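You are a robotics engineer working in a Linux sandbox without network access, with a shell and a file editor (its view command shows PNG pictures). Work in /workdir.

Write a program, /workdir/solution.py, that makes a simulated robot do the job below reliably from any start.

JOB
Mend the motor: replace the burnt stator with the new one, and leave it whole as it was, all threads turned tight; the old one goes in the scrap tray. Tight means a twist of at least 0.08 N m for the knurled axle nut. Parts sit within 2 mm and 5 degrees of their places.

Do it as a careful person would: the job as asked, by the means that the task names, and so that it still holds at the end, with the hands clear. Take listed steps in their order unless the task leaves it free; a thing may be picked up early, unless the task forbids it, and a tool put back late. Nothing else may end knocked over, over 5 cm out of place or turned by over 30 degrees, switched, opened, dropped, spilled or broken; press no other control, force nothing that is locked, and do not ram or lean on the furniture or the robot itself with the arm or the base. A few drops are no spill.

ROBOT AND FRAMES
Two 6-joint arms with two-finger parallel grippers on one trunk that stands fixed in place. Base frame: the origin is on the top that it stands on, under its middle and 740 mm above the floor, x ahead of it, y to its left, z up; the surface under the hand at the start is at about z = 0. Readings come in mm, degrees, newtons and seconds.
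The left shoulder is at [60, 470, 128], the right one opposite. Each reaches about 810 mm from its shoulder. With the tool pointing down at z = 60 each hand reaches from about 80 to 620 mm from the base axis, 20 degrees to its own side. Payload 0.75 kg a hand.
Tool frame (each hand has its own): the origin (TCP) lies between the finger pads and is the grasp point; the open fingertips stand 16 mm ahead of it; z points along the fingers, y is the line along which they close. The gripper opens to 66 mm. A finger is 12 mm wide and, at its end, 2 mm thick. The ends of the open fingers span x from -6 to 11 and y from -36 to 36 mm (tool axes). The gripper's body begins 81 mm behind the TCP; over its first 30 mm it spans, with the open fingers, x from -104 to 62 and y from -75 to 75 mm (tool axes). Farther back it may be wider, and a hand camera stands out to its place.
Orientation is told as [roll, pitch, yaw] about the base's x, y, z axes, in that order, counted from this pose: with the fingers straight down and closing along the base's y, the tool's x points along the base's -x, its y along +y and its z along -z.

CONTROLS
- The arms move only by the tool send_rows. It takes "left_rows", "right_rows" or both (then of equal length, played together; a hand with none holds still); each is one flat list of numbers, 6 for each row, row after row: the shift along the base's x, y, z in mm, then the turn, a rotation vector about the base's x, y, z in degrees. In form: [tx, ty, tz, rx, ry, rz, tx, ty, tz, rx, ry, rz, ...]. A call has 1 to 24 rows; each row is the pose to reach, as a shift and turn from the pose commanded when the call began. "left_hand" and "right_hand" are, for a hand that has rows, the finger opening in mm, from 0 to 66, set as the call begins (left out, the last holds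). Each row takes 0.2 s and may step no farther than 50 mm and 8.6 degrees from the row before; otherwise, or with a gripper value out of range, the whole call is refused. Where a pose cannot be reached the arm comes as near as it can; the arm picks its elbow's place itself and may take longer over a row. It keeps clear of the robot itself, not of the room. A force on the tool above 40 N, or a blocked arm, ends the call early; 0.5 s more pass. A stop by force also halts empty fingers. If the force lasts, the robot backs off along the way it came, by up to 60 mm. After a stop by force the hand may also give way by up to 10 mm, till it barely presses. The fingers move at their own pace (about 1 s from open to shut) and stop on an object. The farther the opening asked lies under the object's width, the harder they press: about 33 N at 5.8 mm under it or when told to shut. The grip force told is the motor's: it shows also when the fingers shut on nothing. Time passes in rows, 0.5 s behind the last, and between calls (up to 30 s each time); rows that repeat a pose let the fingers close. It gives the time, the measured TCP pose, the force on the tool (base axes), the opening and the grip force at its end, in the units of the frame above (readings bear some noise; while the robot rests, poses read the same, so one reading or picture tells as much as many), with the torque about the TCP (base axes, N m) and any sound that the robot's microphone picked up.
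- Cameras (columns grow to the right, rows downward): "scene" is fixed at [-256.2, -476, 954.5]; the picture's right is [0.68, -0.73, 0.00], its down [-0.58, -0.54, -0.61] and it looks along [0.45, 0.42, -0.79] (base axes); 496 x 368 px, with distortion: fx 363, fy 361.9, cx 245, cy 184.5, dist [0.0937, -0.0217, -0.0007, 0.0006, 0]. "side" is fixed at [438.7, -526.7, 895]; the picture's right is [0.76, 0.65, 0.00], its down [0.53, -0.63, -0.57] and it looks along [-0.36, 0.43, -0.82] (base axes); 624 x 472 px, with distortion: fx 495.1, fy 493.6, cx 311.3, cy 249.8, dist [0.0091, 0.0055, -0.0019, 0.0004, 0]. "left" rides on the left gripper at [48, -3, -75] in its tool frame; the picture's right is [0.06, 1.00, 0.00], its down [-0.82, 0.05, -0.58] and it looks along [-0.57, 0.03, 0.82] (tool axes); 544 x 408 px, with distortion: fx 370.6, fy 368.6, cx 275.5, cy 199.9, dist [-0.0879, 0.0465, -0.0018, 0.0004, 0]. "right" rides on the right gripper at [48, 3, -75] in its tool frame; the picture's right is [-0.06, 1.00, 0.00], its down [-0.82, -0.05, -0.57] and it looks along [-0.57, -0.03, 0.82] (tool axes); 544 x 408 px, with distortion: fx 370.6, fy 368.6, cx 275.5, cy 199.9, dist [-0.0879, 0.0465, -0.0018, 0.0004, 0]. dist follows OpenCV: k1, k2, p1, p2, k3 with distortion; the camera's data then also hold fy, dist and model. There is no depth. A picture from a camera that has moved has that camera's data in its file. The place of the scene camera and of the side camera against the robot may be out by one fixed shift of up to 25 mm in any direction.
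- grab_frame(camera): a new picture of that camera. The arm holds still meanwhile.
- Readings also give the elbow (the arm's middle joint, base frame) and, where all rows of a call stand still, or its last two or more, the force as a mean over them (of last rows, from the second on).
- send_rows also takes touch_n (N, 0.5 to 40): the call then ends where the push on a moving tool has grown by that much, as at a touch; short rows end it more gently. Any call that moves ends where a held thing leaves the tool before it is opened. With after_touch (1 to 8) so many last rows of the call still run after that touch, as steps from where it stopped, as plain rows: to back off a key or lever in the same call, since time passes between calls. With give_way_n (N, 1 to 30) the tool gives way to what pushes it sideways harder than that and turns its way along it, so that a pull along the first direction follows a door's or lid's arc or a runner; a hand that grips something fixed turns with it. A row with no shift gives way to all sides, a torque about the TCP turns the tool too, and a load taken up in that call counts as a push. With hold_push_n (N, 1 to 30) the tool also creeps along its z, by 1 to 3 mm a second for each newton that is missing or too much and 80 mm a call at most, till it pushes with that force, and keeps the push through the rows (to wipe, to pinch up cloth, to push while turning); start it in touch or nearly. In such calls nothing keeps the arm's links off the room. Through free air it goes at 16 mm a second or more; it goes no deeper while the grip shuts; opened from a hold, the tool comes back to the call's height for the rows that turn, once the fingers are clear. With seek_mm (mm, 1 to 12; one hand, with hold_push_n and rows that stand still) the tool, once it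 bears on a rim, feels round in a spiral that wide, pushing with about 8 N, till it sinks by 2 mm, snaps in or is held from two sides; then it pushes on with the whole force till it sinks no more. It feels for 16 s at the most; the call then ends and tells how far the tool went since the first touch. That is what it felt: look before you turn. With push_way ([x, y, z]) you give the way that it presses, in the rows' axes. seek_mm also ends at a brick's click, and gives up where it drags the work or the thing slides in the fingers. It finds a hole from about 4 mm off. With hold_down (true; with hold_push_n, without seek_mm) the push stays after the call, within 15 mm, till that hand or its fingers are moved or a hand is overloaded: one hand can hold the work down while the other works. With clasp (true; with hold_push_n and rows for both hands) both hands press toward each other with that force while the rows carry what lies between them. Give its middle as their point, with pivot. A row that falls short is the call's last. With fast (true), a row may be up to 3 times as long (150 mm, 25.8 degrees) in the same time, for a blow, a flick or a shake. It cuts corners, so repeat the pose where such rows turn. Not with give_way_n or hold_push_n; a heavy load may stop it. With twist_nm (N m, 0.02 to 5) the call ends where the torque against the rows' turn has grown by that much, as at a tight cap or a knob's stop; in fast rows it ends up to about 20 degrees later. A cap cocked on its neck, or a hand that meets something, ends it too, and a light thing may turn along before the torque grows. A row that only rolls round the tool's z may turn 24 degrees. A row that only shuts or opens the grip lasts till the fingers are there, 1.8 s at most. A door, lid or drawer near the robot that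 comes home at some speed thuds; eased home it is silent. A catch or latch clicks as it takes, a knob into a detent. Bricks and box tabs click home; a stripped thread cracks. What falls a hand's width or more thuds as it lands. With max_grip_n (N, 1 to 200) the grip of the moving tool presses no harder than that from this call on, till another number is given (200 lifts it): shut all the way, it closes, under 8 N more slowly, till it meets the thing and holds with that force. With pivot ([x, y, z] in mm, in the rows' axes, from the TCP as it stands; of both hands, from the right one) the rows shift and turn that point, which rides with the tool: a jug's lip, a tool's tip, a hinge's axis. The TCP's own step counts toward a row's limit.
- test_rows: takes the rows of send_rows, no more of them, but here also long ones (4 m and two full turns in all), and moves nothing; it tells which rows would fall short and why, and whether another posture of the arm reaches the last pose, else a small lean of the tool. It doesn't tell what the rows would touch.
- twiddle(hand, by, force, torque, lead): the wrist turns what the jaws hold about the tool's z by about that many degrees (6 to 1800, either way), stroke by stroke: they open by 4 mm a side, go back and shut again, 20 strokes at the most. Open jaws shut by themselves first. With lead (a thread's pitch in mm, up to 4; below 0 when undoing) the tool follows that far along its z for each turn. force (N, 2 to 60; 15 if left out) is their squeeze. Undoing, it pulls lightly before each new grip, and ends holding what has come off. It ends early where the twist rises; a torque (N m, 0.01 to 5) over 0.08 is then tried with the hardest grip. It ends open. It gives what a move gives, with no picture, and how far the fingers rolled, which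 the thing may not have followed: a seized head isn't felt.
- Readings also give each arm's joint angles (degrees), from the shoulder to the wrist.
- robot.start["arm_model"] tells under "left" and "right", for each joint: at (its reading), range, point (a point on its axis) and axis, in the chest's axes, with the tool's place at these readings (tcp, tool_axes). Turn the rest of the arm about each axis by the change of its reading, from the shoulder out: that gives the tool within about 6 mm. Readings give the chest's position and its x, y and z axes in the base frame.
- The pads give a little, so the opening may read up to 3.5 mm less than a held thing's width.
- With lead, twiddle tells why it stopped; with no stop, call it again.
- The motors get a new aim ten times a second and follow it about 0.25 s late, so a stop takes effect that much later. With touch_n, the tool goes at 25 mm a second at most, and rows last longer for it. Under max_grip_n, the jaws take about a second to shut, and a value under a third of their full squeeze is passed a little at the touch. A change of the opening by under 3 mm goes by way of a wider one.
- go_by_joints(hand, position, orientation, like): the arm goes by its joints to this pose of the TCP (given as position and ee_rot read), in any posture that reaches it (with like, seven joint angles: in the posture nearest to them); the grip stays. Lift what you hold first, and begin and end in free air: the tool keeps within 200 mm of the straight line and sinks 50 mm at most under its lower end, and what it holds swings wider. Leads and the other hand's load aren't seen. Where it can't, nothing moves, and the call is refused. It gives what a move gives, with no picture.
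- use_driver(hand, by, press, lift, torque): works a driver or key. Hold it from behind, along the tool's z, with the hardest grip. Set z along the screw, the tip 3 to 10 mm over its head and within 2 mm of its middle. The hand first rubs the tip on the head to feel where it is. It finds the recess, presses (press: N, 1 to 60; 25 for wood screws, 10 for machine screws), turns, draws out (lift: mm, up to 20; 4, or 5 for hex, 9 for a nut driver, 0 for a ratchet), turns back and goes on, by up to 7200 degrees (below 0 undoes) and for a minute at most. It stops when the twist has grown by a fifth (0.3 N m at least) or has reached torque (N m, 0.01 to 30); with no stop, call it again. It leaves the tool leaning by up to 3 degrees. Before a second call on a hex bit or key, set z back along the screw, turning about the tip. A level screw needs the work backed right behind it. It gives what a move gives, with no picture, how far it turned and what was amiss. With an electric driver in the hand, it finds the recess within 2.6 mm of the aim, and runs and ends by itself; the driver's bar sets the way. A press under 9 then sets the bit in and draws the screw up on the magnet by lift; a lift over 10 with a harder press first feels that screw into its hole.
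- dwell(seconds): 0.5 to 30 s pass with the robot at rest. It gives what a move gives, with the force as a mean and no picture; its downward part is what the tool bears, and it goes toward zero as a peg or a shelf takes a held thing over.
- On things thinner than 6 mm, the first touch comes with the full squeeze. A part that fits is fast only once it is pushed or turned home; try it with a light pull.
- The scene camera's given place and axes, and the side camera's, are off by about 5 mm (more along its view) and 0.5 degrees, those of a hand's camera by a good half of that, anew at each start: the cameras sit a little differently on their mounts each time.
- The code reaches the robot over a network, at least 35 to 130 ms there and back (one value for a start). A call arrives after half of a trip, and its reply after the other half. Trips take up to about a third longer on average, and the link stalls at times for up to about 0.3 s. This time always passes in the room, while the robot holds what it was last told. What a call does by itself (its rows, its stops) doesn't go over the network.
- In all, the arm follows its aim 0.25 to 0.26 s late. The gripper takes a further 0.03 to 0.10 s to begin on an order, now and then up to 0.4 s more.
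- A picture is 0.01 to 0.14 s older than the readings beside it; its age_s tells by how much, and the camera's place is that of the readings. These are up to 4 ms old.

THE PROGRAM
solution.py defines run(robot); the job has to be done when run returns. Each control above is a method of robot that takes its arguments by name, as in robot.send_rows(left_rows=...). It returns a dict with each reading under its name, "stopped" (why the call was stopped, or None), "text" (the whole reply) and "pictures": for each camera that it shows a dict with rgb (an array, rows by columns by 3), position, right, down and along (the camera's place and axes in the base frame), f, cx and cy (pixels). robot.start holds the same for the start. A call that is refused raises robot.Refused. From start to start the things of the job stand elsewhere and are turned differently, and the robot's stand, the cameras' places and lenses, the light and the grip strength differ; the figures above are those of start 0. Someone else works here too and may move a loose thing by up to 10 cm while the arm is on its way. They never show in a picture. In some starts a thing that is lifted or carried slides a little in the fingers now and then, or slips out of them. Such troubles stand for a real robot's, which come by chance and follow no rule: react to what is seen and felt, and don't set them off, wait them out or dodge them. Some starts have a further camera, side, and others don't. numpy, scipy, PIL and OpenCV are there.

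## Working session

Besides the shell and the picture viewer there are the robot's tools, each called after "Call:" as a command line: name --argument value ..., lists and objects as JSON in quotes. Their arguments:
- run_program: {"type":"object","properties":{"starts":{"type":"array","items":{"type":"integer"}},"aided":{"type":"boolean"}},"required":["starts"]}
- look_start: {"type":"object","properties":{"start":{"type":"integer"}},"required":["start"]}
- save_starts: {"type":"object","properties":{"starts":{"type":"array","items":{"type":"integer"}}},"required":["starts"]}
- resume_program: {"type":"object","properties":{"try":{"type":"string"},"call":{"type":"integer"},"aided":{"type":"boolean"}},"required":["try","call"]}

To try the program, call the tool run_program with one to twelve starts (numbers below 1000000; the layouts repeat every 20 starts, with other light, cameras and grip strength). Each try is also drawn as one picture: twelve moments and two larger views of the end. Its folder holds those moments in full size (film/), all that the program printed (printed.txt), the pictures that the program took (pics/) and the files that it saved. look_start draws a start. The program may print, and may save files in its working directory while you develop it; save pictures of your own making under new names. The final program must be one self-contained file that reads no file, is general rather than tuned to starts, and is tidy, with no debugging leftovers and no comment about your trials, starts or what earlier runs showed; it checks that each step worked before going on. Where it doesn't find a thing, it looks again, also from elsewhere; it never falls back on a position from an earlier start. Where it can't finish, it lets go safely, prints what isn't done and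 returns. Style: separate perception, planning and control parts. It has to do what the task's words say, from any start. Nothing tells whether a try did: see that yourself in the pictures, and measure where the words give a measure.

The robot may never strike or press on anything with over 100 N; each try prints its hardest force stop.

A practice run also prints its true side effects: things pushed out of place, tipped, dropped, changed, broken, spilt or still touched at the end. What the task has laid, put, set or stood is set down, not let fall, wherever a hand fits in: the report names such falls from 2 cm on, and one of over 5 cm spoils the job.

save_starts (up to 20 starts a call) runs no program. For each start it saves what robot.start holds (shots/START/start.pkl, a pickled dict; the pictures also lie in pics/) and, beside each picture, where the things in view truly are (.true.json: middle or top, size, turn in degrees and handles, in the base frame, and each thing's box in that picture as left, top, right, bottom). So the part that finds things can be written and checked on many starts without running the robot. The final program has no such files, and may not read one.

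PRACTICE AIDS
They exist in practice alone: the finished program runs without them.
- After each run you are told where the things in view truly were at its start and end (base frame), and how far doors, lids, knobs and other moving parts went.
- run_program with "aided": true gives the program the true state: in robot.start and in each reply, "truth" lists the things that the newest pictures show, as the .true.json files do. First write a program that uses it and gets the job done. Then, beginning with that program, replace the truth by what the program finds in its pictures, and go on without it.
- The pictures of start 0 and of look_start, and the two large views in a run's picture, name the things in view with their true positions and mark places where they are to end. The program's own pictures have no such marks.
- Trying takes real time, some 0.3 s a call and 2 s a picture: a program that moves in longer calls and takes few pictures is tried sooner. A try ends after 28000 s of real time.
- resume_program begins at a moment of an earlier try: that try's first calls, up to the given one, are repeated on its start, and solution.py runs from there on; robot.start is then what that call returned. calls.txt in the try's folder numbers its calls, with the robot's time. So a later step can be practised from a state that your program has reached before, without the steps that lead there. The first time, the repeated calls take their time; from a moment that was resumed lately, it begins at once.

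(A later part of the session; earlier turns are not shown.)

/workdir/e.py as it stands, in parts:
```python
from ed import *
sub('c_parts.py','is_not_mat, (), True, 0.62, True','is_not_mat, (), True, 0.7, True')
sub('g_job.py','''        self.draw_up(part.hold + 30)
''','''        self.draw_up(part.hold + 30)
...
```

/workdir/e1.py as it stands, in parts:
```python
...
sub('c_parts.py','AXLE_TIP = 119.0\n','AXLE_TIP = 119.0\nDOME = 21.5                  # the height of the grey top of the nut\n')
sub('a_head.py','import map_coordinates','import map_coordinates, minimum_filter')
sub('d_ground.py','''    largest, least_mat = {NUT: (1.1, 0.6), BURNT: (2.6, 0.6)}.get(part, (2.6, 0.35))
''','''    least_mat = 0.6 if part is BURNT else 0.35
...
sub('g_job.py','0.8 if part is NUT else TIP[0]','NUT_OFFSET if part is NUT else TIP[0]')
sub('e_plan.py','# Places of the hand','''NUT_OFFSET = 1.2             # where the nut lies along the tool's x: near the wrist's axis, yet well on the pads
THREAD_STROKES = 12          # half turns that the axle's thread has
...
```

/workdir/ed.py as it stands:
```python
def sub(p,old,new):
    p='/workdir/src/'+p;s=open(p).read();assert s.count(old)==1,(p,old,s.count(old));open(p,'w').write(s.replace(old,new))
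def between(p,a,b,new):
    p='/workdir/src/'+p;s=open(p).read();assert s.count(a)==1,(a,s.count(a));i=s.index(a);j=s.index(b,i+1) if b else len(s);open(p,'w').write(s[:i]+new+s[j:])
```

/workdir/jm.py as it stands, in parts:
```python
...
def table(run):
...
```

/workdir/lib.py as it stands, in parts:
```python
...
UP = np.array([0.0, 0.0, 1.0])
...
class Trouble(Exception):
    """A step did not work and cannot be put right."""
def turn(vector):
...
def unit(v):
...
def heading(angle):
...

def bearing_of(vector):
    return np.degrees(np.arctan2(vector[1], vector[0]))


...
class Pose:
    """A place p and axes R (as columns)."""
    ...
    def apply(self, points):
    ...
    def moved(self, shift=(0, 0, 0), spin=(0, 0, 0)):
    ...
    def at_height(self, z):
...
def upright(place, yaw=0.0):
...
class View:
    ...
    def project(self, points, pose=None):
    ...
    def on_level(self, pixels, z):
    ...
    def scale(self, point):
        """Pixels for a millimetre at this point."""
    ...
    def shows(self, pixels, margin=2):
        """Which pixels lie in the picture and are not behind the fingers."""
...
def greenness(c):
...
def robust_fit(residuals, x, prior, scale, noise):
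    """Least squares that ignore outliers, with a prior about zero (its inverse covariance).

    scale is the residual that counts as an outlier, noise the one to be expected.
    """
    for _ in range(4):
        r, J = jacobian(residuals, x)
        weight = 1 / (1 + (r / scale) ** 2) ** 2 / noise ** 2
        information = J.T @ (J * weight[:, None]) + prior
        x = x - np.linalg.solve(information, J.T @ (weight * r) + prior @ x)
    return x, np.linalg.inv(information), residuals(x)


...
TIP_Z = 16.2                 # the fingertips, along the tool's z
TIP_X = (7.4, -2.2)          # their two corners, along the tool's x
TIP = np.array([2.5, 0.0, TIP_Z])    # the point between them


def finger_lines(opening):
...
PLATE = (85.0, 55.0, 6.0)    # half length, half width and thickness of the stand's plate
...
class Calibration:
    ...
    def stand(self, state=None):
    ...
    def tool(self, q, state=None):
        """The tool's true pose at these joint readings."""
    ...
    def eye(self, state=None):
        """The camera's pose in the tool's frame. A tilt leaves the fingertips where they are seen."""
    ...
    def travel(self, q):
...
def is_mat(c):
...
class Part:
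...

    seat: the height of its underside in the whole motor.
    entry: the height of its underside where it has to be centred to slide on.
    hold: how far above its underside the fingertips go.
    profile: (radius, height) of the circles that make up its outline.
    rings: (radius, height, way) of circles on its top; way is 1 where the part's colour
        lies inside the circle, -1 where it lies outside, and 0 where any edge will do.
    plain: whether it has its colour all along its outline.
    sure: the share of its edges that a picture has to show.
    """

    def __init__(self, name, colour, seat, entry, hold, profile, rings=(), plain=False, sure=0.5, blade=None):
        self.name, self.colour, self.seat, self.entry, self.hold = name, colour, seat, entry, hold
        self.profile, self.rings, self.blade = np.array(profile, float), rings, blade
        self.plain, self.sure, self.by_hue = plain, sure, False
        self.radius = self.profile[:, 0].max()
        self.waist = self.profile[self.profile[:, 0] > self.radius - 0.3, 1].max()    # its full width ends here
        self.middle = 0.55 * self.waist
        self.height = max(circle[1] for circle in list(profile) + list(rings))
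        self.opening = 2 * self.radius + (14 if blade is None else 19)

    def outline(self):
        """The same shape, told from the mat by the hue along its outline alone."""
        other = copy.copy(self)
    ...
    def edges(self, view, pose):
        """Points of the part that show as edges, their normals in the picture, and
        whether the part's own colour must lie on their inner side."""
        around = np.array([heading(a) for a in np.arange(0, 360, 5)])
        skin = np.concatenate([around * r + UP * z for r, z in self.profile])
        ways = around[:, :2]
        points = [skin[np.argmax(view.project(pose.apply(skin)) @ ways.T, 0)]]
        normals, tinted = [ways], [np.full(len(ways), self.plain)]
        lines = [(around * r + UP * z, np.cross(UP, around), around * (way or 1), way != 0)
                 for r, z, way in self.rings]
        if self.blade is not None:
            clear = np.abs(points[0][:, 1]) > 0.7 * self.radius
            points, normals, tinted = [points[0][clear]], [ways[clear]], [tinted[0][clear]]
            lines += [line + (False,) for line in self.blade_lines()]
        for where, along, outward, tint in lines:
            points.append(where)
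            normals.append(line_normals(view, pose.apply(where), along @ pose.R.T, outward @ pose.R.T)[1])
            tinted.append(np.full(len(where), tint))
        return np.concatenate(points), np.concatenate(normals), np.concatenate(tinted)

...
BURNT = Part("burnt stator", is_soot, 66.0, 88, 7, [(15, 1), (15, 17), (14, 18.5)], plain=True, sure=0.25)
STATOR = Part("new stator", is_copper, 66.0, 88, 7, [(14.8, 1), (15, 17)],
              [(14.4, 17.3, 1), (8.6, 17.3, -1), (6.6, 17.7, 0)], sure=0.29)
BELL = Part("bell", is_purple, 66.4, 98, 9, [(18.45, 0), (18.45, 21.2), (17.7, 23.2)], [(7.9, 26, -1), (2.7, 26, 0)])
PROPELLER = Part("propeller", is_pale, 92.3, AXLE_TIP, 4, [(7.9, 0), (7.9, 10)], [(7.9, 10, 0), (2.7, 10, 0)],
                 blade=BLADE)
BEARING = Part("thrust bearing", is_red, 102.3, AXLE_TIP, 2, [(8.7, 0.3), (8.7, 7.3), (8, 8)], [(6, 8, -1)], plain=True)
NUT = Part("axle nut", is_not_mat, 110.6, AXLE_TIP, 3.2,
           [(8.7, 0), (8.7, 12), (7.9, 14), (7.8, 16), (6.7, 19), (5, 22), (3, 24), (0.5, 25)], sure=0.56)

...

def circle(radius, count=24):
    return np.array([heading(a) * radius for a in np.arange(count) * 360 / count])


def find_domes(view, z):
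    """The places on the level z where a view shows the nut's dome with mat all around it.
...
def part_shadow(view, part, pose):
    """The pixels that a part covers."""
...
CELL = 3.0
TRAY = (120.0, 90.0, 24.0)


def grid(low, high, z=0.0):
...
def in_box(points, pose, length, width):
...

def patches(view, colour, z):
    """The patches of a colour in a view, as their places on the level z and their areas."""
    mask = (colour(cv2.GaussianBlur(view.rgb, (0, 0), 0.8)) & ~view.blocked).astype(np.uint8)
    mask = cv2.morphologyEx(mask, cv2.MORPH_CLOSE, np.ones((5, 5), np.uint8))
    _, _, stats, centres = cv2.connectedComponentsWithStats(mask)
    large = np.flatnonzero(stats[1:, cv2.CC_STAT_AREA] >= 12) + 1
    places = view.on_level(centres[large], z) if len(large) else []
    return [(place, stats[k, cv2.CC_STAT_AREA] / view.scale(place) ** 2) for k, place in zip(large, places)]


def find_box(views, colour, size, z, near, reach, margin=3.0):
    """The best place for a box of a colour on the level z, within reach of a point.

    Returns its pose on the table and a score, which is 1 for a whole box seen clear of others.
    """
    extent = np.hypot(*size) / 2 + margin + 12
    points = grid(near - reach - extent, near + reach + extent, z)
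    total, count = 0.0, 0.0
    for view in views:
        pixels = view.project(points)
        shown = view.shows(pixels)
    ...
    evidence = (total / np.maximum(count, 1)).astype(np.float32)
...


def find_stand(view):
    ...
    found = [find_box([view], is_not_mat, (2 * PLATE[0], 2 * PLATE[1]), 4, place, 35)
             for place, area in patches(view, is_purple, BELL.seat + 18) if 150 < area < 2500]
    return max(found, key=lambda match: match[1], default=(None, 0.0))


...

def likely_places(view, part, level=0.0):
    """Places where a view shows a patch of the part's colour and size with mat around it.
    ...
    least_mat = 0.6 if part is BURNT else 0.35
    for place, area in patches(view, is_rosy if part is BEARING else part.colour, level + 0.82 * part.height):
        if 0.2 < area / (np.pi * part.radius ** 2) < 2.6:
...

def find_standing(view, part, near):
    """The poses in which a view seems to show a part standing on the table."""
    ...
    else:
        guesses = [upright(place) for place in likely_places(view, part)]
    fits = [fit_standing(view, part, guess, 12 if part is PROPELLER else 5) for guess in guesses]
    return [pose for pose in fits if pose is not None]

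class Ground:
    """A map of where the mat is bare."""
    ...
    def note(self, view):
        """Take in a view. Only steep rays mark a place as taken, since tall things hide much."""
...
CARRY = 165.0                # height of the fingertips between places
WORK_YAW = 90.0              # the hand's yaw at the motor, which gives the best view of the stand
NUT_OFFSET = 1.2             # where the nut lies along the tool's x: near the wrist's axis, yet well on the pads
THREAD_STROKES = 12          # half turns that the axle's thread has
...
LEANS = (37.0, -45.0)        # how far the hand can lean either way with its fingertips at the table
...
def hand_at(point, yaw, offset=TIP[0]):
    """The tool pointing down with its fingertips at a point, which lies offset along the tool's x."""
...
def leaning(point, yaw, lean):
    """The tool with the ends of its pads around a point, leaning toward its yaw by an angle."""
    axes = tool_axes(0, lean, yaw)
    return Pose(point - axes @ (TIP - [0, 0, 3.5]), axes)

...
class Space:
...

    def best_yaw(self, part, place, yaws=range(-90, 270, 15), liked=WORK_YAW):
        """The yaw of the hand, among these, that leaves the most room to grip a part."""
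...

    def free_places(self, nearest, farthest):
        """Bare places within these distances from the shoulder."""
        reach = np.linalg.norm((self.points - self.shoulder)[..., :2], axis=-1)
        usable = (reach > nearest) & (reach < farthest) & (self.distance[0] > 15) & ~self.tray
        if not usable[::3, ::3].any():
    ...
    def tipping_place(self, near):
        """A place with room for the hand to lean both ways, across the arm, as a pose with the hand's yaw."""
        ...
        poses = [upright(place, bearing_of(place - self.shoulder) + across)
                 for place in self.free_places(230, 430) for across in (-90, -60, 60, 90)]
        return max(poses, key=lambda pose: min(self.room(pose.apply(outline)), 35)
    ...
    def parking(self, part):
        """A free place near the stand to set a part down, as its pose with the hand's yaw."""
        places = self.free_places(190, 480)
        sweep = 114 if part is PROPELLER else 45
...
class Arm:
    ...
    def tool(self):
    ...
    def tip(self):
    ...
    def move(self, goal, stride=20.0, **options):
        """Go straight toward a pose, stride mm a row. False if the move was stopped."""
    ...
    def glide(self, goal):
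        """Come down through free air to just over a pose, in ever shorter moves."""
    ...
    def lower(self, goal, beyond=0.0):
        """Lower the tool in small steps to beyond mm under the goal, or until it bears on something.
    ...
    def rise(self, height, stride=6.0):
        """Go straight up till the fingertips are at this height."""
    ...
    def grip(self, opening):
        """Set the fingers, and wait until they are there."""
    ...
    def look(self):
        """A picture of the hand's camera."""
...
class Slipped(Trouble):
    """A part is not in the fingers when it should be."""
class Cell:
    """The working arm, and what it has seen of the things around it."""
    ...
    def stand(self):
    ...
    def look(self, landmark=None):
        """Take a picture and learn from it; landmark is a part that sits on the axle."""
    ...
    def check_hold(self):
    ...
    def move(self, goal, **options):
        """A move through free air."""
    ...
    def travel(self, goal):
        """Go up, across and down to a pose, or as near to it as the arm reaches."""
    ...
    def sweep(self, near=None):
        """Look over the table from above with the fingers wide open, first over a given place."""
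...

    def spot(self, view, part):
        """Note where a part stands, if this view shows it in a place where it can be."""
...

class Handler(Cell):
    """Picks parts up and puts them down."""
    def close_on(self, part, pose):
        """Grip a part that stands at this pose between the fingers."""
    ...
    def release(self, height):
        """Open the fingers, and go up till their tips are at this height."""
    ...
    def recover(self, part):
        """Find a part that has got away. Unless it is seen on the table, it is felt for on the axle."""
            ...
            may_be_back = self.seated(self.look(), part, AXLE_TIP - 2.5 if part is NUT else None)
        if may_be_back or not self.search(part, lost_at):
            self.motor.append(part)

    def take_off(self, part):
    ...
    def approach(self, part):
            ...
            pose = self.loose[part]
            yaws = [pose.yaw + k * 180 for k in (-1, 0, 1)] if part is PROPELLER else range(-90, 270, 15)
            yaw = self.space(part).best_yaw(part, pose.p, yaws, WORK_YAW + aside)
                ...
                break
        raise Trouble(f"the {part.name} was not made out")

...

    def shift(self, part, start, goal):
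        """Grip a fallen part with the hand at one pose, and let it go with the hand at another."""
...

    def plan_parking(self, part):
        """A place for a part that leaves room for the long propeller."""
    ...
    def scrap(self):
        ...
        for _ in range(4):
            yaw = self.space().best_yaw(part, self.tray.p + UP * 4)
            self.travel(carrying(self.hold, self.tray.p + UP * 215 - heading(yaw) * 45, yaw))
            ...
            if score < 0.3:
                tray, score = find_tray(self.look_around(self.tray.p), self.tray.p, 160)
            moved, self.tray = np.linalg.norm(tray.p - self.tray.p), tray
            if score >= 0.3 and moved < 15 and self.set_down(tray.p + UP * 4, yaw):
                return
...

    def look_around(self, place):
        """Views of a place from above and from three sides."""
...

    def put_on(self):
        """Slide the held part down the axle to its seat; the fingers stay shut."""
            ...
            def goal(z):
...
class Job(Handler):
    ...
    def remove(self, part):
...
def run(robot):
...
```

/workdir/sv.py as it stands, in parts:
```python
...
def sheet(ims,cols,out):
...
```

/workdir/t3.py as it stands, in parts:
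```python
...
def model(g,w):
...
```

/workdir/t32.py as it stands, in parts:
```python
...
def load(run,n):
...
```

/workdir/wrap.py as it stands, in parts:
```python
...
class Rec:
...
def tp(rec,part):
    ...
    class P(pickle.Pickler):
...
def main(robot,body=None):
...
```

View /workdir/v/a.png

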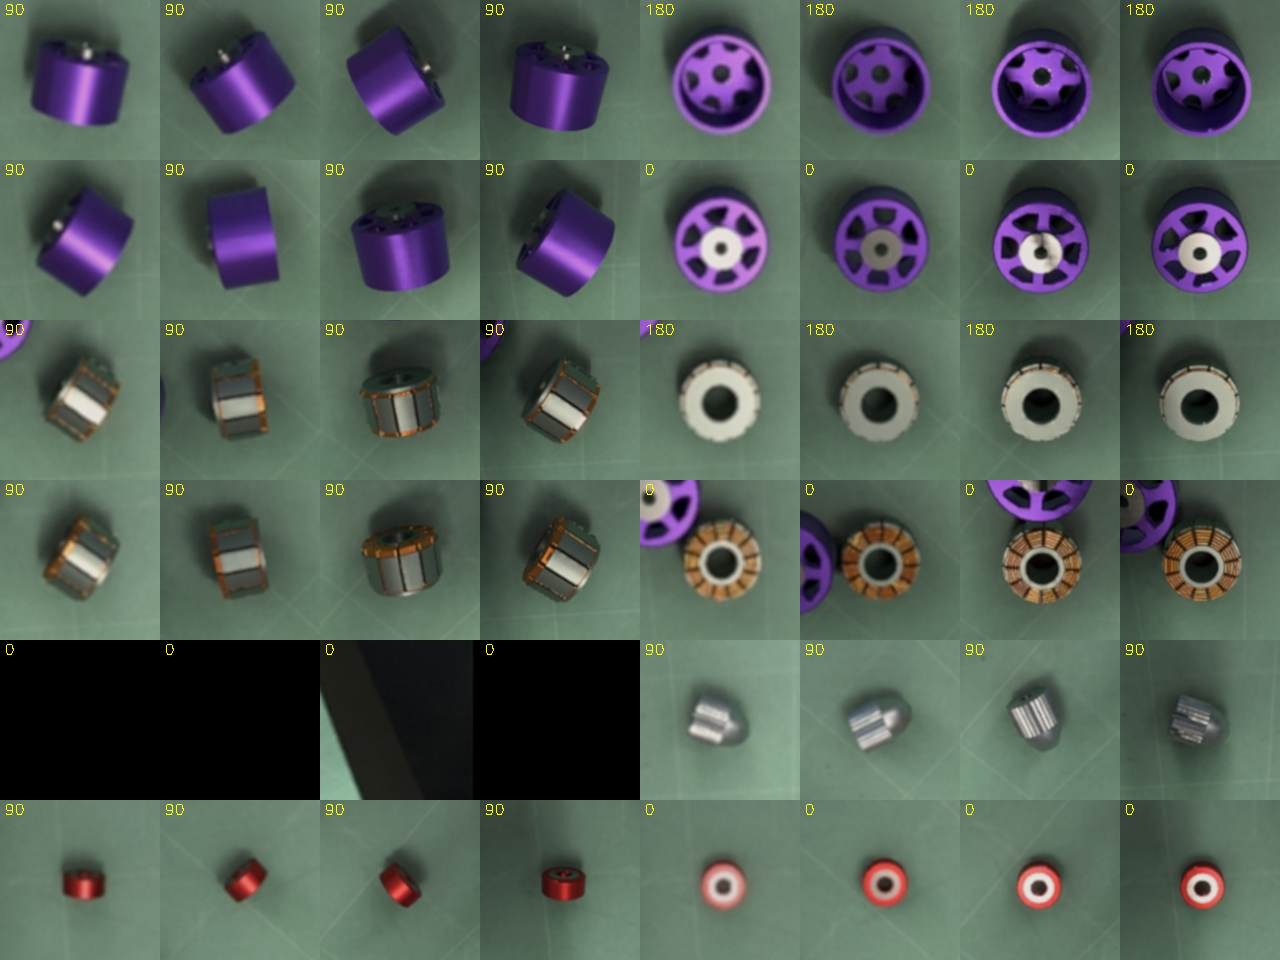

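```bash
cd /workdir; python3 - <<'E'
from ed import *
sub('c_parts.py','''        self.middle = 0.55 * self.waist
''','''        self.middle = 0.55 * self.waist
        self.skin = np.concatenate([circle(r, 72) + UP * z for r, z in self.profile])
''')
sub('c_parts.py','''        around = np.array([heading(a) for a in np.arange(0, 360, 5)])
        skin = np.concatenate([around * r + UP * z for r, z in self.profile])
        ways = around[:, :2]
        points = [skin[np.argmax(view.project(pose.apply(skin)) @ ways.T, 0)]]
''','''        around = circle(1, 72)
        ways = around[:, :2]
        points = [self.skin[np.argmax(view.project(pose.apply(self.skin)) @ ways.T, 0)]]
''')
sub('c_parts.py','''def circle(radius, count=24):
    return np.array([heading(a) * radius for a in np.arange(count) * 360 / count])


''','')
sub('a_head.py','''def bearing_of(vector):''','''def circle(radius, count=24):
    return np.array([heading(a) * radius for a in np.arange(count) * 360 / count])


def bearing_of(vector):''')
between('d_ground.py','def patches(view, colour, z):','def find_box(','''def patches(view, colour, z):
    """The patches of a colour in a view, as their places on the level z, their areas and their pixels."""
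    mask = (colour(cv2.GaussianBlur(view.rgb, (0, 0), 0.8)) & ~view.blocked).astype(np.uint8)
    mask = cv2.morphologyEx(mask, cv2.MORPH_CLOSE, np.ones((5, 5), np.uint8))
    _, labels, stats, centres = cv2.connectedComponentsWithStats(mask)
    for k in np.flatnonzero(stats[1:, cv2.CC_STAT_AREA] >= 12) + 1:
        place = view.on_level([centres[k]], z)[0]
        yield place, stats[k, cv2.CC_STAT_AREA] / view.scale(place) ** 2, np.argwhere(labels == k)[:, ::-1]


''')
sub('d_ground.py','for place, area in patches(view, is_purple','for place, area, _ in patches(view, is_purple')
sub('d_ground.py','for place, area in patches(view, is_rosy','for place, area, _ in patches(view, is_rosy')
sub('d_ground.py','''class Ground:''','''def hull_of(pixels):
    """The convex outline of some pixels, and its middle."""
    hull = cv2.convexHull(np.float32(pixels))
    moments = cv2.moments(hull)
    return hull, np.array([moments["m10"], moments["m01"]]) / max(moments["m00"], 1e-6)


def overlap(a, b):
    common = cv2.intersectConvexConvex(a, b)[0]
    return common / (cv2.contourArea(a) + cv2.contourArea(b) - common)


def find_blobs(view, part):
    """Patches that may be the part whichever way it lies, as their places and their pixels."""
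    colour = {BELL: is_purple, BEARING: is_rosy}.get(part, is_not_mat)
    return [(place, pixels) for place, area, pixels in patches(view, colour, part.middle)
            if 0.3 < area / (np.pi * part.radius ** 2) < 2.2]


def fit_resting(sights, part):
    """How a part rests on the table, on an end or on its side, from pairs of a view and the part's pixels.

    Returns its pose, and how well its outline then covers the pixels.
    """
    hulls = [(view, *hull_of(pixels)) for view, pixels in sights]
    best = None, -1.0
    for R in [np.eye(3)] + list(turn(circle(90, 36))):
        pose = Pose(UP * (part.radius if R[2, 2] < 0.5 else 0), R)
        z = pose.apply(UP * part.height / 2)[2]
        for _ in range(3):
            models = [hull_of(view.project(pose.apply(part.skin))) for view, *_ in hulls]
            ends = np.array([view.on_level([model[1], middle], z) for model, (view, _, middle) in zip(models, hulls)])
            pose = pose.moved(np.mean(ends[:, 1] - ends[:, 0], 0))
        score = np.mean([overlap(model[0], hull) for model, (_, hull, _) in zip(models, hulls)])
        if score > best[1]:
            best = pose, score
    return best


class Ground:''')
E
sh build.sh
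cat > t44.py <<'E'
import pickle,cv2,numpy as np,sys,glob
import wrap as W
from lib import *
import lib
def fr(sights,part):
    hulls=[(view,*hull_of(px)) for view,px in sights];out=[]
    start=np.mean([v.on_level([m],10)[0] for v,_,m in hulls],0)*[1,1,0]
    for R in [np.eye(3)] + list(turn(circle(90, 36))):
        pose = Pose(start+UP * (part.radius if R[2, 2] < 0.5 else 0), R)
        z = pose.apply(UP * part.height / 2)[2]
        for _ in range(3):
            models = [hull_of(view.project(pose.apply(part.skin))) for view, *_ in hulls]
            ends = np.array([view.on_level([model[1], middle], z) for model, (view, _, middle) in zip(models, hulls)])
            pose = pose.moved(np.mean(ends[:, 1] - ends[:, 0], 0))
        out.append((np.mean([overlap(model[0], hull) for model, (_, hull, _) in zip(models, hulls)]),pose))
    return out
if __name__=='__main__':
  L=pickle.load(open('runs/033_start85/log.pkl','rb'))
  parts=[BELL]*4+[STATOR]*4+[NUT]*2+[BEARING]*2
  for k,part in enumerate(parts):
    S=[]
    for l in L[4*k:4*k+4]:
        class r: truth=l['truth']
        t=W.tp(r,part);v=l['view'];v.rgb=v.rgb.astype(np.float32)
        if t is None: continue
        c=np.array(t['centre'])+(l['stand'].p-[158,30,0])
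        b=[x for x in find_blobs(v,part) if np.linalg.norm((x[0]-c)[:2])<15]
        if b:S.append((v,b[0][1]))
    if not S: print(part.name,'none');continue
    s=''
    for sub in [[x] for x in S]+[S]:
        o=fr(sub,part);ly=max(o[1:],key=lambda x:x[0]);s+=' | %.2f %.2f %4.0f'%(o[0][0],ly[0],bearing_of(ly[1].R[:,2]))
    p=max(o,key=lambda x:x[0])[1]
    print(part.name[:6],'%3d'%t['tilt'],'%4d'%t['yaw'],s,p.apply(UP*part.height/2)-c)
E
python3 t44.py
```

```text
bell  90  -12  | 0.80 0.89   70 | 0.80 0.92   80 | 0.80 0.93   70 | 0.85 0.94   80 | 0.80 0.91   80 [ 1.   3.2 -0.6]
bell 180  -52  | 0.96 0.84  -90 | 0.94 0.86 -150 | 0.93 0.88  -50 | 0.92 0.89  -90 | 0.89 0.84  -90 [-0.4  2.1  0. ]
bell  90 -128  | 0.74 0.88  150 | 0.72 0.92  -40 | 0.84 0.93  140 | 0.82 0.93  140 | 0.77 0.90  -40 [-0.6  0.3 -0.6]
bell   0 -144  | 0.94 0.84  -90 | 0.92 0.87 -140 | 0.91 0.88  140 | 0.93 0.86  -60 | 0.91 0.84  -90 [-0.1  1.6 -0. ]
new st  90 -129  | 0.59 0.76  -40 | 0.59 0.71  150 | 0.63 0.72  -40 | 0.66 0.80  -40 | 0.61 0.74  140 [-0.3  1.6  0. ]
new st 180   58  | 0.92 0.80   90 | 0.87 0.84   50 | 0.89 0.87  130 | 0.86 0.88   90 | 0.88 0.81   90 [ 0.2  0.2 -1.1]
new st  90 -127  | 0.60 0.72   30 | 0.63 0.75  150 | 0.75 0.82  -30 | 0.79 0.80  -40 | 0.69 0.76  -30 [ 0.6 -0.4 -0. ]
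new stator none
axle nut none
axle n  90 -113  | 0.83 0.73  170 | 0.75 0.77  150 | 0.84 0.69  150 | 0.77 0.73  160 | 0.77 0.72  150 [2.3 1.1 3.5]
thrust  90  174  | 0.69 0.90   80 | 0.70 0.92   80 | 0.72 0.93   80 | 0.79 0.94 -100 | 0.70 0.92   80 [-1.3  1.8 -0.3]
thrust   0  -96  | 0.85 0.62  -90 | 0.88 0.66 -140 | 0.88 0.69  -50 | 0.91 0.72  -90 | 0.88 0.64  -90 [-0.7  2.1  0. ]
```

```bash
cd /workdir; cat > t45.py <<'E'
from t44 import *
from sv import sheet,label
L=pickle.load(open('runs/033_start85/log.pkl','rb'))
ims=[]
for k,part in ((9,NUT),(4,STATOR),(6,STATOR)):
    for l in L[4*k:4*k+4]:
        class r: truth=l['truth']
        t=W.tp(r,part);v=l['view'];v.rgb=v.rgb.astype(np.float32)
        c=np.array(t['centre'])+(l['stand'].p-[158,30,0]);u=v.project(c);s=v.scale(c)*28
        M=np.array([[80/s,0,80-u[0]*80/s],[0,80/s,80-u[1]*80/s]])
        ims.append(cv2.warpAffine(v.rgb,M,(160,160),flags=cv2.INTER_CUBIC).clip(0,255).astype(np.uint8))
        g=cv2.warpAffine(greenness(cv2.GaussianBlur(v.rgb,(0,0),.8)).astype(np.float32),M,(160,160),flags=cv2.INTER_CUBIC)
        im=np.dstack([(g*1000+40).clip(0,255)]*3).astype(np.uint8);im[np.abs(g-.08)<.005]=(255,0,0);im[np.abs(g-.13)<.004]=(0,0,255);ims.append(im)
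sheet(ims,8,'v/a.png')
E
python3 t45.py
```

```text
(no output)
```

View /workdir/v/a.png

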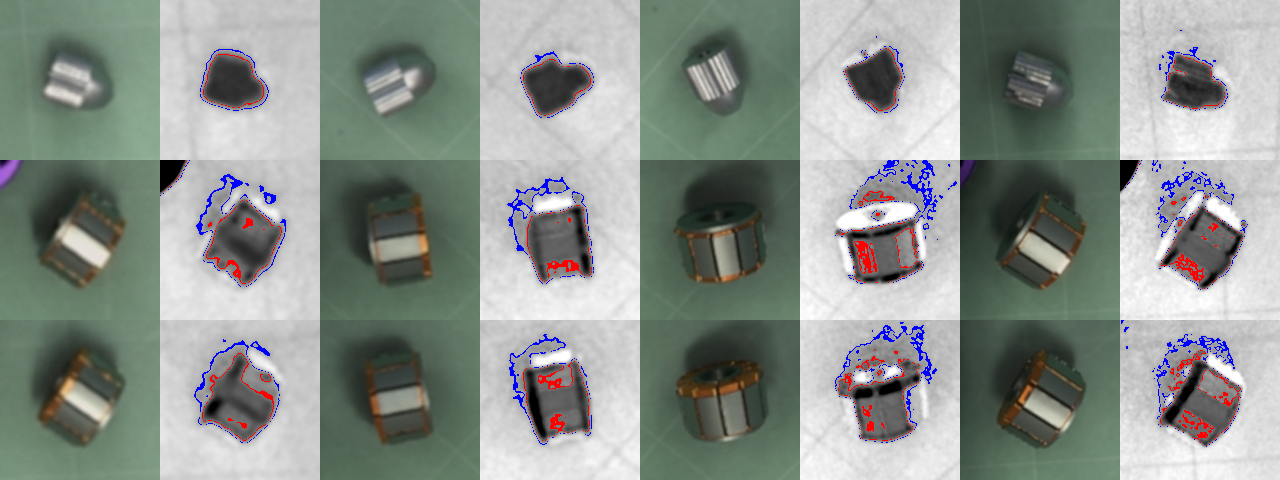

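```bash
cd /workdir; python3 - <<'E'
import re
s=open('t44.py').read()
s=s.replace("        z = pose.apply(UP * part.height / 2)[2]\n","""        skin=part.skin;h=pose.apply(skin)[:,2]
        if part in (NUT,STATOR): skin=skin[h>FR*h.max()]
        z = pose.apply(skin)[:,2].mean()
""").replace("pose.apply(part.skin))) for","pose.apply(skin))) for").replace("import lib\n","import lib\nFR=float(sys.argv[1]) if len(sys.argv)>1 else .8\n")
s=s.replace("    if not S: print","    if part not in (NUT,STATOR): continue\n    if not S: print")
open('t44.py','w').write(s)
E
for f in .7 .76 .82; do python3 t44.py $f; done
```

```text
new st  90 -129  | 0.65 0.78  140 | 0.66 0.76  -30 | 0.71 0.89  140 | 0.75 0.82  140 | 0.69 0.81  -40 [-0.3 -0.   0. ]
new st 180   58  | 0.96 0.67   90 | 0.97 0.71   50 | 0.98 0.72  130 | 0.99 0.74   90 | 0.96 0.68   90 [ 0.2 -1.2 -1.2]
new st  90 -127  | 0.66 0.76 -160 | 0.69 0.79  -30 | 0.82 0.73  140 | 0.83 0.75  150 | 0.75 0.73  150 [ 0.4 -0.6 -6.1]
new stator none
axle nut none
axle n  90 -113  | 0.53 0.83  160 | 0.50 0.87  150 | 0.56 0.81  150 | 0.55 0.85  150 | 0.53 0.82  150 [ 0.2  1.2 -0.3]
new st  90 -129  | 0.65 0.83  140 | 0.66 0.82  -40 | 0.71 0.89  140 | 0.75 0.85  140 | 0.69 0.84  140 [-0.2 -0.8 -0. ]
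new st 180   58  | 0.96 0.60   90 | 0.97 0.65   40 | 0.98 0.66  130 | 0.99 0.68   90 | 0.96 0.63   80 [ 0.2 -1.2 -1.2]
new st  90 -127  | 0.66 0.79   30 | 0.69 0.83  -40 | 0.82 0.71  150 | 0.83 0.72  140 | 0.75 0.73  -30 [ 0.4 -0.6 -6.1]
new stator none
axle nut none
axle n  90 -113  | 0.30 0.81  150 | 0.29 0.85  150 | 0.32 0.80  150 | 0.32 0.84  150 | 0.31 0.82  150 [ 0.1  1.  -0.3]
new st  90 -129  | 0.65 0.84  -40 | 0.66 0.81  140 | 0.71 0.82  -40 | 0.75 0.79  -40 | 0.69 0.81  -40 [-0.7 -0.9  0. ]
new st 180   58  | 0.96 0.54  -90 | 0.97 0.58 -140 | 0.98 0.59  -50 | 0.99 0.62  -90 | 0.96 0.57  -90 [ 0.2 -1.2 -1.2]
new st  90 -127  | 0.66 0.78 -140 | 0.69 0.78  -30 | 0.82 0.68  -50 | 0.83 0.68 -110 | 0.75 0.69  -40 [ 0.4 -0.6 -6.1]
new stator none
axle nut none
axle n  90 -113  | 0.30 0.82  160 | 0.29 0.80  150 | 0.32 0.82  150 | 0.32 0.82  150 | 0.31 0.81  150 [-0.8  1.3 -0.3]
```

```bash
cd /workdir; python3 - <<'E'
from ed import *
between('d_ground.py','def likely_places(','def find_standing(','''def mat_around(view, part, place):
    """Whether a place has mat around it, which tells the parts from their likenesses on the leaflet."""
    ring = view.project(place + circle(part.radius + 10, 36))
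    colours = view.colours(ring)[view.shows(ring)]
    return len(colours) >= 12 and np.mean(is_mat(colours)) > (0.6 if part is BURNT else 0.35)


''')
sub('d_ground.py','''        guesses = [upright(place) for place in likely_places(view, part)]
''','''        guesses = [upright(place * [1, 1, 0]) for place, area, _ in patches(view, part.tint, 0.82 * part.height)
                   if 0.2 < area / (np.pi * part.radius ** 2) < 2.6 and mat_around(view, part, place)]
''')
between('d_ground.py','def find_blobs(','class Ground:','''def shows_top(view, part, pose):
    """Whether the upper end of a part has its colour around its hub and not on it, as its top has."""
    def share(radius, z):
        return np.mean(part.tint(view.colours(view.project(pose.apply(circle(radius) + UP * z)))))
    return all(share(1.27 * r, z) > share(0.7 * r, z) + 0.3 for r, z, way in part.rings if way < 0)


def fit_resting(sights, part, level):
    """How a part rests on a level, on either end or on its side, from pairs of a view and its pixels there.

    Returns its pose, and how well its outline then matches the pixels.
    """
    hulls = [(view, *hull_of(pixels)) for view, pixels in sights]
    start = hulls[0][0].on_level([hulls[0][2]], level + part.middle)[0]
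    best = None, -1.0
    for R in [np.eye(3)] + list(turn(circle(90, 36))):
        on_end = R[2, 2] > 0.5
        pose = Pose([*start[:2], level + (0 if on_end else part.radius)], R)
        heights = pose.apply(part.skin)[:, 2] - level
        skin = part.skin[heights >= 0.72 * heights.max() * part.shiny]
        z = pose.apply(skin)[:, 2].mean()
        for _ in range(3):
            models = [hull_of(view.project(pose.apply(skin))) for view, *_ in hulls]
            ends = np.array([view.on_level([model[1], middle], z) for model, (view, _, middle) in zip(models, hulls)])
            pose = pose.moved(np.mean(ends[:, 1] - ends[:, 0], 0))
        score = np.mean([overlap(model[0], hull) for model, (_, hull, _) in zip(models, hulls)])
        score -= 0.1 * (on_end and part is STATOR)    # its top's rim rounds the outline of its side
        if score > best[1]:
            best = pose, score
    pose, score = best
    if pose.lean < 45 and not any(shows_top(view, part, pose) for view, _ in sights):
        pose = pose @ Pose(UP * part.height, turn([180, 0, 0]))
    return pose, score


def find_fallen(view, part, level_at):
    """The ways in which a view may show a part that has fallen, as pose, score and pixels, the best first."""
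    found = []
    for colour in {part.tint, is_not_mat}:
        for place, area, pixels in patches(view, colour, part.middle):
            if 0.2 < area / (np.pi * part.radius ** 2) < 2.2 and (level_at(place) or mat_around(view, part, place)):
                found.append((*fit_resting([(view, pixels)], part, level_at(place)), pixels))
    return sorted(found, key=lambda match: -match[1])


''')
sub('c_parts.py','''    sure: the share of its edges that a picture has to show.
    """

    def __init__(self, name, colour, seat, entry, hold, profile, rings=(), plain=False, sure=0.5, blade=None):
''','''    sure: the share of its edges that a picture has to show.
    shiny: whether it mirrors the mat wherever its surface does not face up.
    tint: a test for its colour that also passes under glare.
    """

    def __init__(self, name, colour, seat, entry, hold, profile, rings=(),
                 plain=False, sure=0.5, shiny=False, tint=None, blade=None):
''')
sub('c_parts.py','''        self.plain, self.sure, self.by_hue = plain, sure, False
''','''        self.plain, self.sure, self.shiny, self.tint, self.by_hue = plain, sure, shiny, tint or colour, False
''')
sub('c_parts.py','sure=0.29)','sure=0.29, shiny=True)')
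sub('c_parts.py','''(0.5, 25)], sure=0.56)''','''(0.5, 25)], sure=0.56, shiny=True)''')
sub('c_parts.py','''(8, 8)], [(6, 8, -1)], plain=True)''','''(8, 8)], [(6, 8, -1)],
               plain=True, tint=is_rosy)''')
sub('e_plan.py','''    def free_places(self, nearest, farthest):
        """Bare places within these distances from the shoulder."""''','''    def free_places(self, radius, nearest, farthest):
        """Places that are bare for a radius, within these distances from the shoulder."""''')
sub('e_plan.py','(self.distance[0] > 15)','(self.distance[0] > radius)')
sub('e_plan.py','self.free_places(230, 430)','self.free_places(50, 230, 450)')
sub('e_plan.py','self.free_places(190, 480)','self.free_places(15, 190, 480)')
E
sh build.sh
cat > t46.py <<'E'
# false-fallen rate on standing parts, from logged approach views
import pickle,cv2,numpy as np,sys,glob,collections
import wrap as W
from lib import *
from multiprocessing import Pool
def one(run):
    L=pickle.load(open(run+'/log.pkl','rb'));out=[]
    axle=next((np.array(t['centre'])*[1,1,0] for l in L for t in l['truth'] or [] if t['name'][:5]=='purpl' and t['centre'][2]>60),None)
    for l in L:
        if 'stand' not in l or l['held'] or axle is None: continue
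        v=l['view']
        if not 230<v.pose.p[2]<300: continue
        v.rgb=v.rgb.astype(np.float32)
        class r: truth=l['truth']
        for part in (NUT,BEARING,BELL,STATOR,BURNT):
            t=W.tp(r,part)
            if not t or t['centre'][2]>20: continue
            c=np.array(t['centre'])+(l['stand'].p-axle)
            if np.linalg.norm((c-v.pose.p)[:2])>100 or not v.shows(v.project(c+circle(25))).all(): continue
            f=[m for m in find_fallen(v,part,lambda p:4*(part is BURNT)) if np.linalg.norm((m[0].p-c)[:2])<25]
            out.append((part.name,run[5:],l['n'],t['tilt'],f[0][0].R[2,2] if f else None,f[0][1] if f else 0,np.linalg.norm((f[0][0].p-c)[:2]) if f else 0))
    return out
if __name__=='__main__':
    R=sum(Pool(8).map(one,[r for r in sorted(glob.glob('runs/02[5689]*')) if glob.glob(r+'/log.pkl')]),[])
    for p in set(r[0] for r in R):
        X=[r for r in R if r[0]==p];print(p,len(X),collections.Counter(None if r[4] is None else round(r[4]) for r in X),'score',np.percentile([r[5] for r in X],[0,5,50]).round(2).tolist(),'err',np.percentile([r[6] for r in X],[50,100]))
        print([(r[1],r[2],r[4] and round(r[4]),round(r[5],2)) for r in X if r[4] is None or r[4]<.5][:8])
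E
time python3 t46.py
```

```text
thrust bearing 39 Counter({1: 35, -1: 4}) score [0.87, 0.88, 0.93] err [2.7 6. ]
[('026_start69', 386, -1, np.float64(0.92)), ('028_start78', 348, -1, np.float64(0.93)), ('029_start89', 307, -1, np.float64(0.92)), ('029_start98', 370, -1, np.float64(0.95))]
axle nut 46 Counter({1: 42, None: 4}) score [0.0, 0.0, 0.35] err [2.1 5.7]
[('025_start44', 472, None, 0), ('025_start55', 426, None, 0), ('025_start55', 443, None, 0), ('029_start91', 425, None, 0)]
bell 36 Counter({1: 36}) score [0.91, 0.92, 0.94] err [2.5 5.6]
[]
new stator 36 Counter({1: 36}) score [0.84, 0.85, 0.86] err [1.4 7.8]
[]
real	0m12.787s
user	0m17.311s
sys	0m4.165s
```

```bash
cd /workdir; python3 - <<'E'
from ed import *
sub('d_ground.py','''    if pose.lean < 45 and not any(''','''    if pose.lean < 45 and part in (BELL, STATOR) and not any(''')
sub('d_ground.py','''    return all(share(1.27 * r, z)''','''    return all(share(1.27 * r, z)''')
sub('d_ground.py','''TRAY = (120.0, 90.0, 24.0)
''','''TRAY = (120.0, 90.0, 24.0)
TRAY_FLOOR = 4.0
''')
between('g_job.py','    def spot(self, view, part):','class Handler(Cell):','''    def level_at(self, place):
        """The height of what a part would rest on at a place: the stand's plate, the tray's floor or the mat."""
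        return (PLATE[2] * in_box(place, self.stand, 2 * PLATE[0], 2 * PLATE[1])
                + TRAY_FLOOR * in_box(place, self.tray, TRAY[0] - 10, TRAY[1] - 10))

    def spot(self, view, part, fallen=False):
        """Note where a part stands or has fallen, if this view shows it in a place where it can be."""
        if fallen:
            poses = [pose for pose, score, _ in find_fallen(view, part, self.level_at) if score > 0.65]
        else:
            poses = find_standing(view, part, view.pose.p * [1, 1, 0])
        for pose in poses:
            taken = [other.p for known, other in self.loose.items() if known is not part]
            sight = pose.p + (view.pose.p - pose.p) * np.linspace(0, 135, 10)[:, None] / view.pose.p[2]
            if (np.linalg.norm(pose.p - self.arm.shoulder) < 640
                    and np.linalg.norm((sight - self.stand.p)[:, :2], axis=1).min() > 30    # not the motor itself
                    and all(np.linalg.norm((pose.p - place)[:2]) > 18 for place in taken)):
                self.loose[part] = pose
                return True
        return False

    def search(self, part, near=None, fallen=False):
        """Look for a part around a place, and then all over the table."""
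        self.loose.pop(part, None)
        views = []
        for view in self.sweep(near):
            self.ground.note(view)
            views.append(view)
            if self.spot(view, part):
                return True
        return fallen and any(self.spot(view, part, fallen) for view in views)

    def look_around(self, place, height):
        """Views of a place from above and from three sides."""
        views = []
        for yaw in (40, 90, 140):
            self.travel(hand_at(place * [1, 1, 0] + UP * height - heading(yaw) * height / 7, yaw))
            views.append(self.look())
        return views

    def examine(self, part):
        """Look at a fallen part from several sides, and note how it rests; True if it is upright."""
        place = self.loose[part].apply(UP * part.middle)
        sights = []
        for view in self.look_around(place, CARRY + 10):
            for other, pose in self.loose.items():
                if other is not part:
                    view.blocked |= part_shadow(view, other, pose)
            sights += [(view, pixels) for pose, _, pixels in find_fallen(view, part, self.level_at)
                       if np.linalg.norm(pose.apply(UP * part.middle) - place) < 40][:1]
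        if len(sights) > 1:
            self.loose[part] = fit_resting(sights, part, self.level_at(place))[0]
        return self.loose[part].R[2, 2] > 0.5


''')
between('g_job.py','    def look_around(self, place):','    def put_on(self):','')
sub('g_job.py','self.look_around(self.tray.p)','self.look_around(self.tray.p, 285)')
sub('g_job.py','self.tray.p + UP * 4)','self.tray.p + UP * TRAY_FLOOR)')
sub('g_job.py','tray.p + UP * 4, yaw','tray.p + UP * TRAY_FLOOR, yaw')
between('g_job.py','    def shift(self, part, start, goal):','    def plan_parking(self, part):','')
sub('g_job.py','''        if may_be_back or not self.search(part, lost_at):
            self.motor.append(part)
''','''        if may_be_back or not self.search(part, lost_at, fallen=part is not PROPELLER):
            self.motor.append(part)
        elif part is not PROPELLER:
            self.stand_up(part)

    def stand_up(self, part):
        """Tip a fallen part over until it is upright."""
        for _ in range(6):
            self.arm.grip(66)
            if self.examine(part):
                return
            self.tip_over(part)
        raise Trouble(f"the {part.name} could not be stood up")

    def tip_over(self, part):
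        """Take a fallen part to an open place, and there give it a quarter turn toward upright."""
        pose, space = self.loose[part], self.space(part)
        middle, top = pose.apply(UP * part.middle), pose.R[:, 2]
        height = middle[2] - self.level_at(middle)
        yaws = [bearing_of(top) + k * 180 for k in (-1, 0, 1)] if pose.lean > 45 else ANY_YAW
        yaw = space.best_yaw(part, middle - UP * part.hold, yaws)
        first, second = LEANS if top @ heading(yaw) > -0.5 else LEANS[::-1]
        place = space.tipping_place(middle)
        there = place.p + UP * height
        self.arm.grip(part.opening)
        self.shift(part, leaning(middle, yaw, 0), leaning(there, place.yaw, 0), height)
        self.loose[part] = place
        self.shift(part, leaning(there, place.yaw, first), leaning(place.p + UP * part.radius, place.yaw, second), height)
        self.move(leaning(place.p + UP * 70, place.yaw, 0))

    def shift(self, part, start, goal, height):
        """Grip a fallen part at a height with the hand at one pose, and let it go with the hand at another."""
        arm = self.arm
        self.travel(start.moved(UP * 35))
        arm.glide(start)
        if arm.lower(start) > 5:
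            raise Slipped(f"the fingers did not get down around the {part.name}")
        self.close_on(part, upright(arm.tool.apply(PADS) - UP * height))
        arm.rise(arm.tip[2] + 35)
        self.travel(goal.moved(UP * 35))
        arm.glide(goal.moved(UP * 3))
        arm.lower(goal, beyond=14)
        self.check_hold()
        self.release(arm.tip[2] + 40)
''')
sub('g_job.py','if part is PROPELLER else range(-90, 270, 15)','if part is PROPELLER else ANY_YAW')
sub('g_job.py','''        raise Trouble(f"the {part.name} was not made out")''','''        raise Slipped(f"the {part.name} was not made out")''')
sub('g_job.py','''        for _ in range(4):
            try:
                return step(part)
            except Slipped as slip:
                print(f"{slip}; looking for it")
                self.recover(part)
''','''        for attempt in range(6):
            try:
                if attempt:
                    self.recover(part)
                return step(part)
            except Slipped as slip:
                print(slip)
''')
sub('e_plan.py','yaws=range(-90, 270, 15)','yaws=ANY_YAW')
sub('e_plan.py','''NUT_OFFSET = 1.2 ''','''ANY_YAW = range(-90, 270, 15)
NUT_OFFSET = 1.2 ''')
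sub('e_plan.py','axes @ (TIP - [0, 0, 3.5])','axes @ PADS')
sub('e_plan.py','with the ends of its pads around a point','with its pads around a point')
sub('b_view.py','''# the point between them
''','''# the point between them
PADS = TIP - [0, 0, 3.5]     # and a point that the pads hold well
''')
E
sh build.sh; sed -n '/def recover/,/def stand_up/p' lib.py
```

```text
    def recover(self, part):
        """Find a part that has got away. Unless it is seen on the table, it is felt for on the axle."""
        arm = self.arm
        lost_at, self.held = arm.tip, None
        may_be_back = part not in self.motor and np.linalg.norm((lost_at - self.stand.p)[:2]) < 25
        self.motor = [other for other in self.motor if other is not part]
        arm.grip(part.opening)
        if may_be_back:
            self.travel(hand_at(self.stand.p + UP * CARRY, WORK_YAW))
            may_be_back = self.seated(self.look(), part, AXLE_TIP - 2.5 if part is NUT else None)
        if may_be_back or not self.search(part, lost_at, fallen=part is not PROPELLER):
            self.motor.append(part)
        elif part is not PROPELLER:
            self.stand_up(part)

    def stand_up(self, part):
```

```bash
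cd /workdir; cp lib.py bak/lib_08.py; cat > inj_exp.py <<'E'
import sys; sys.path.insert(0,'/workdir')
import wrap as W,numpy as np
from lib import *
def body(rec):
    rng=np.random.default_rng(int(abs(rec.start['right_position'][0]*1000+rec.start['right_position'][1]*77)))
    todo=[(p,ph) for p,ph in ((NUT,0),(BEARING,0),(BELL,0),(BURNT,0),(STATOR,1),(BELL,1),(BEARING,1),(NUT,1),(PROPELLER,0)) if rng.random()<(.5 if p is not PROPELLER else .25)]
    ot=Cell.travel;busy=[]
    def travel(s,goal):
        part=s.held;key=(part,int(BURNT not in s.motor and BURNT is not part))
        if part and key in todo and not busy and np.linalg.norm((goal.p-s.arm.tool.p)[:2])>60:
            todo.remove(key);arm=s.arm
            f=rng.uniform(.25,.9) if key[1]==0 else rng.uniform(.05,.75)
            s.move(arm.tool.at_height(CARRY+TIP_Z));a=arm.tool;d=(goal.p-a.p)*[1,1,0]
            lean=0 if part is PROPELLER or rng.random()<.35 else rng.choice([-1,1])*rng.uniform(40,65)
            s.move(a.moved(d*f));s.held=None
            if lean:
                yaw=bearing_of(arm.tip-arm.shoulder)-60
                p=arm.tip;s.move(leaning(p,yaw,0));s.move(leaning(p,yaw,lean));arm.grip(part.opening);s.move(leaning(p,yaw,0))
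            else: arm.move(arm.tool.moved(unit(d)*50),stride=25,opening=part.opening)
            print('DROP',part.name,key[1],'lean %.0f'%lean,'at',(arm.tip-s.stand.p)[:2].round(),'n',rec.n)
            raise Slipped('injected')
        return ot(s,goal)
    Cell.travel=travel
    oe=Cell.examine
    def ex(s,part):
        r=oe(s,part);t=W.tp(rec,part);P=s.loose[part]
        print('  exam n%d'%rec.n,'tilt %.0f'%np.degrees(np.arccos(np.clip(P.R[2,2],-1,1))),'true',t and (t['tilt'],t['centre']),'err',t and (P.apply(UP*part.height/2)-(s.stand.p-rec.axle)-t['centre']).round())
        return r
    Cell.examine=ex
    os_=Handler.stand_up
    def su(s,part):
        busy.append(1)
        try: return os_(s,part)
        finally: busy.pop()
    Handler.stand_up=su
    import lib;lib.run(rec)
def run(robot): W.main(robot,body)
E
cp inj_exp.py solution.py
```

```text
(no output)
```

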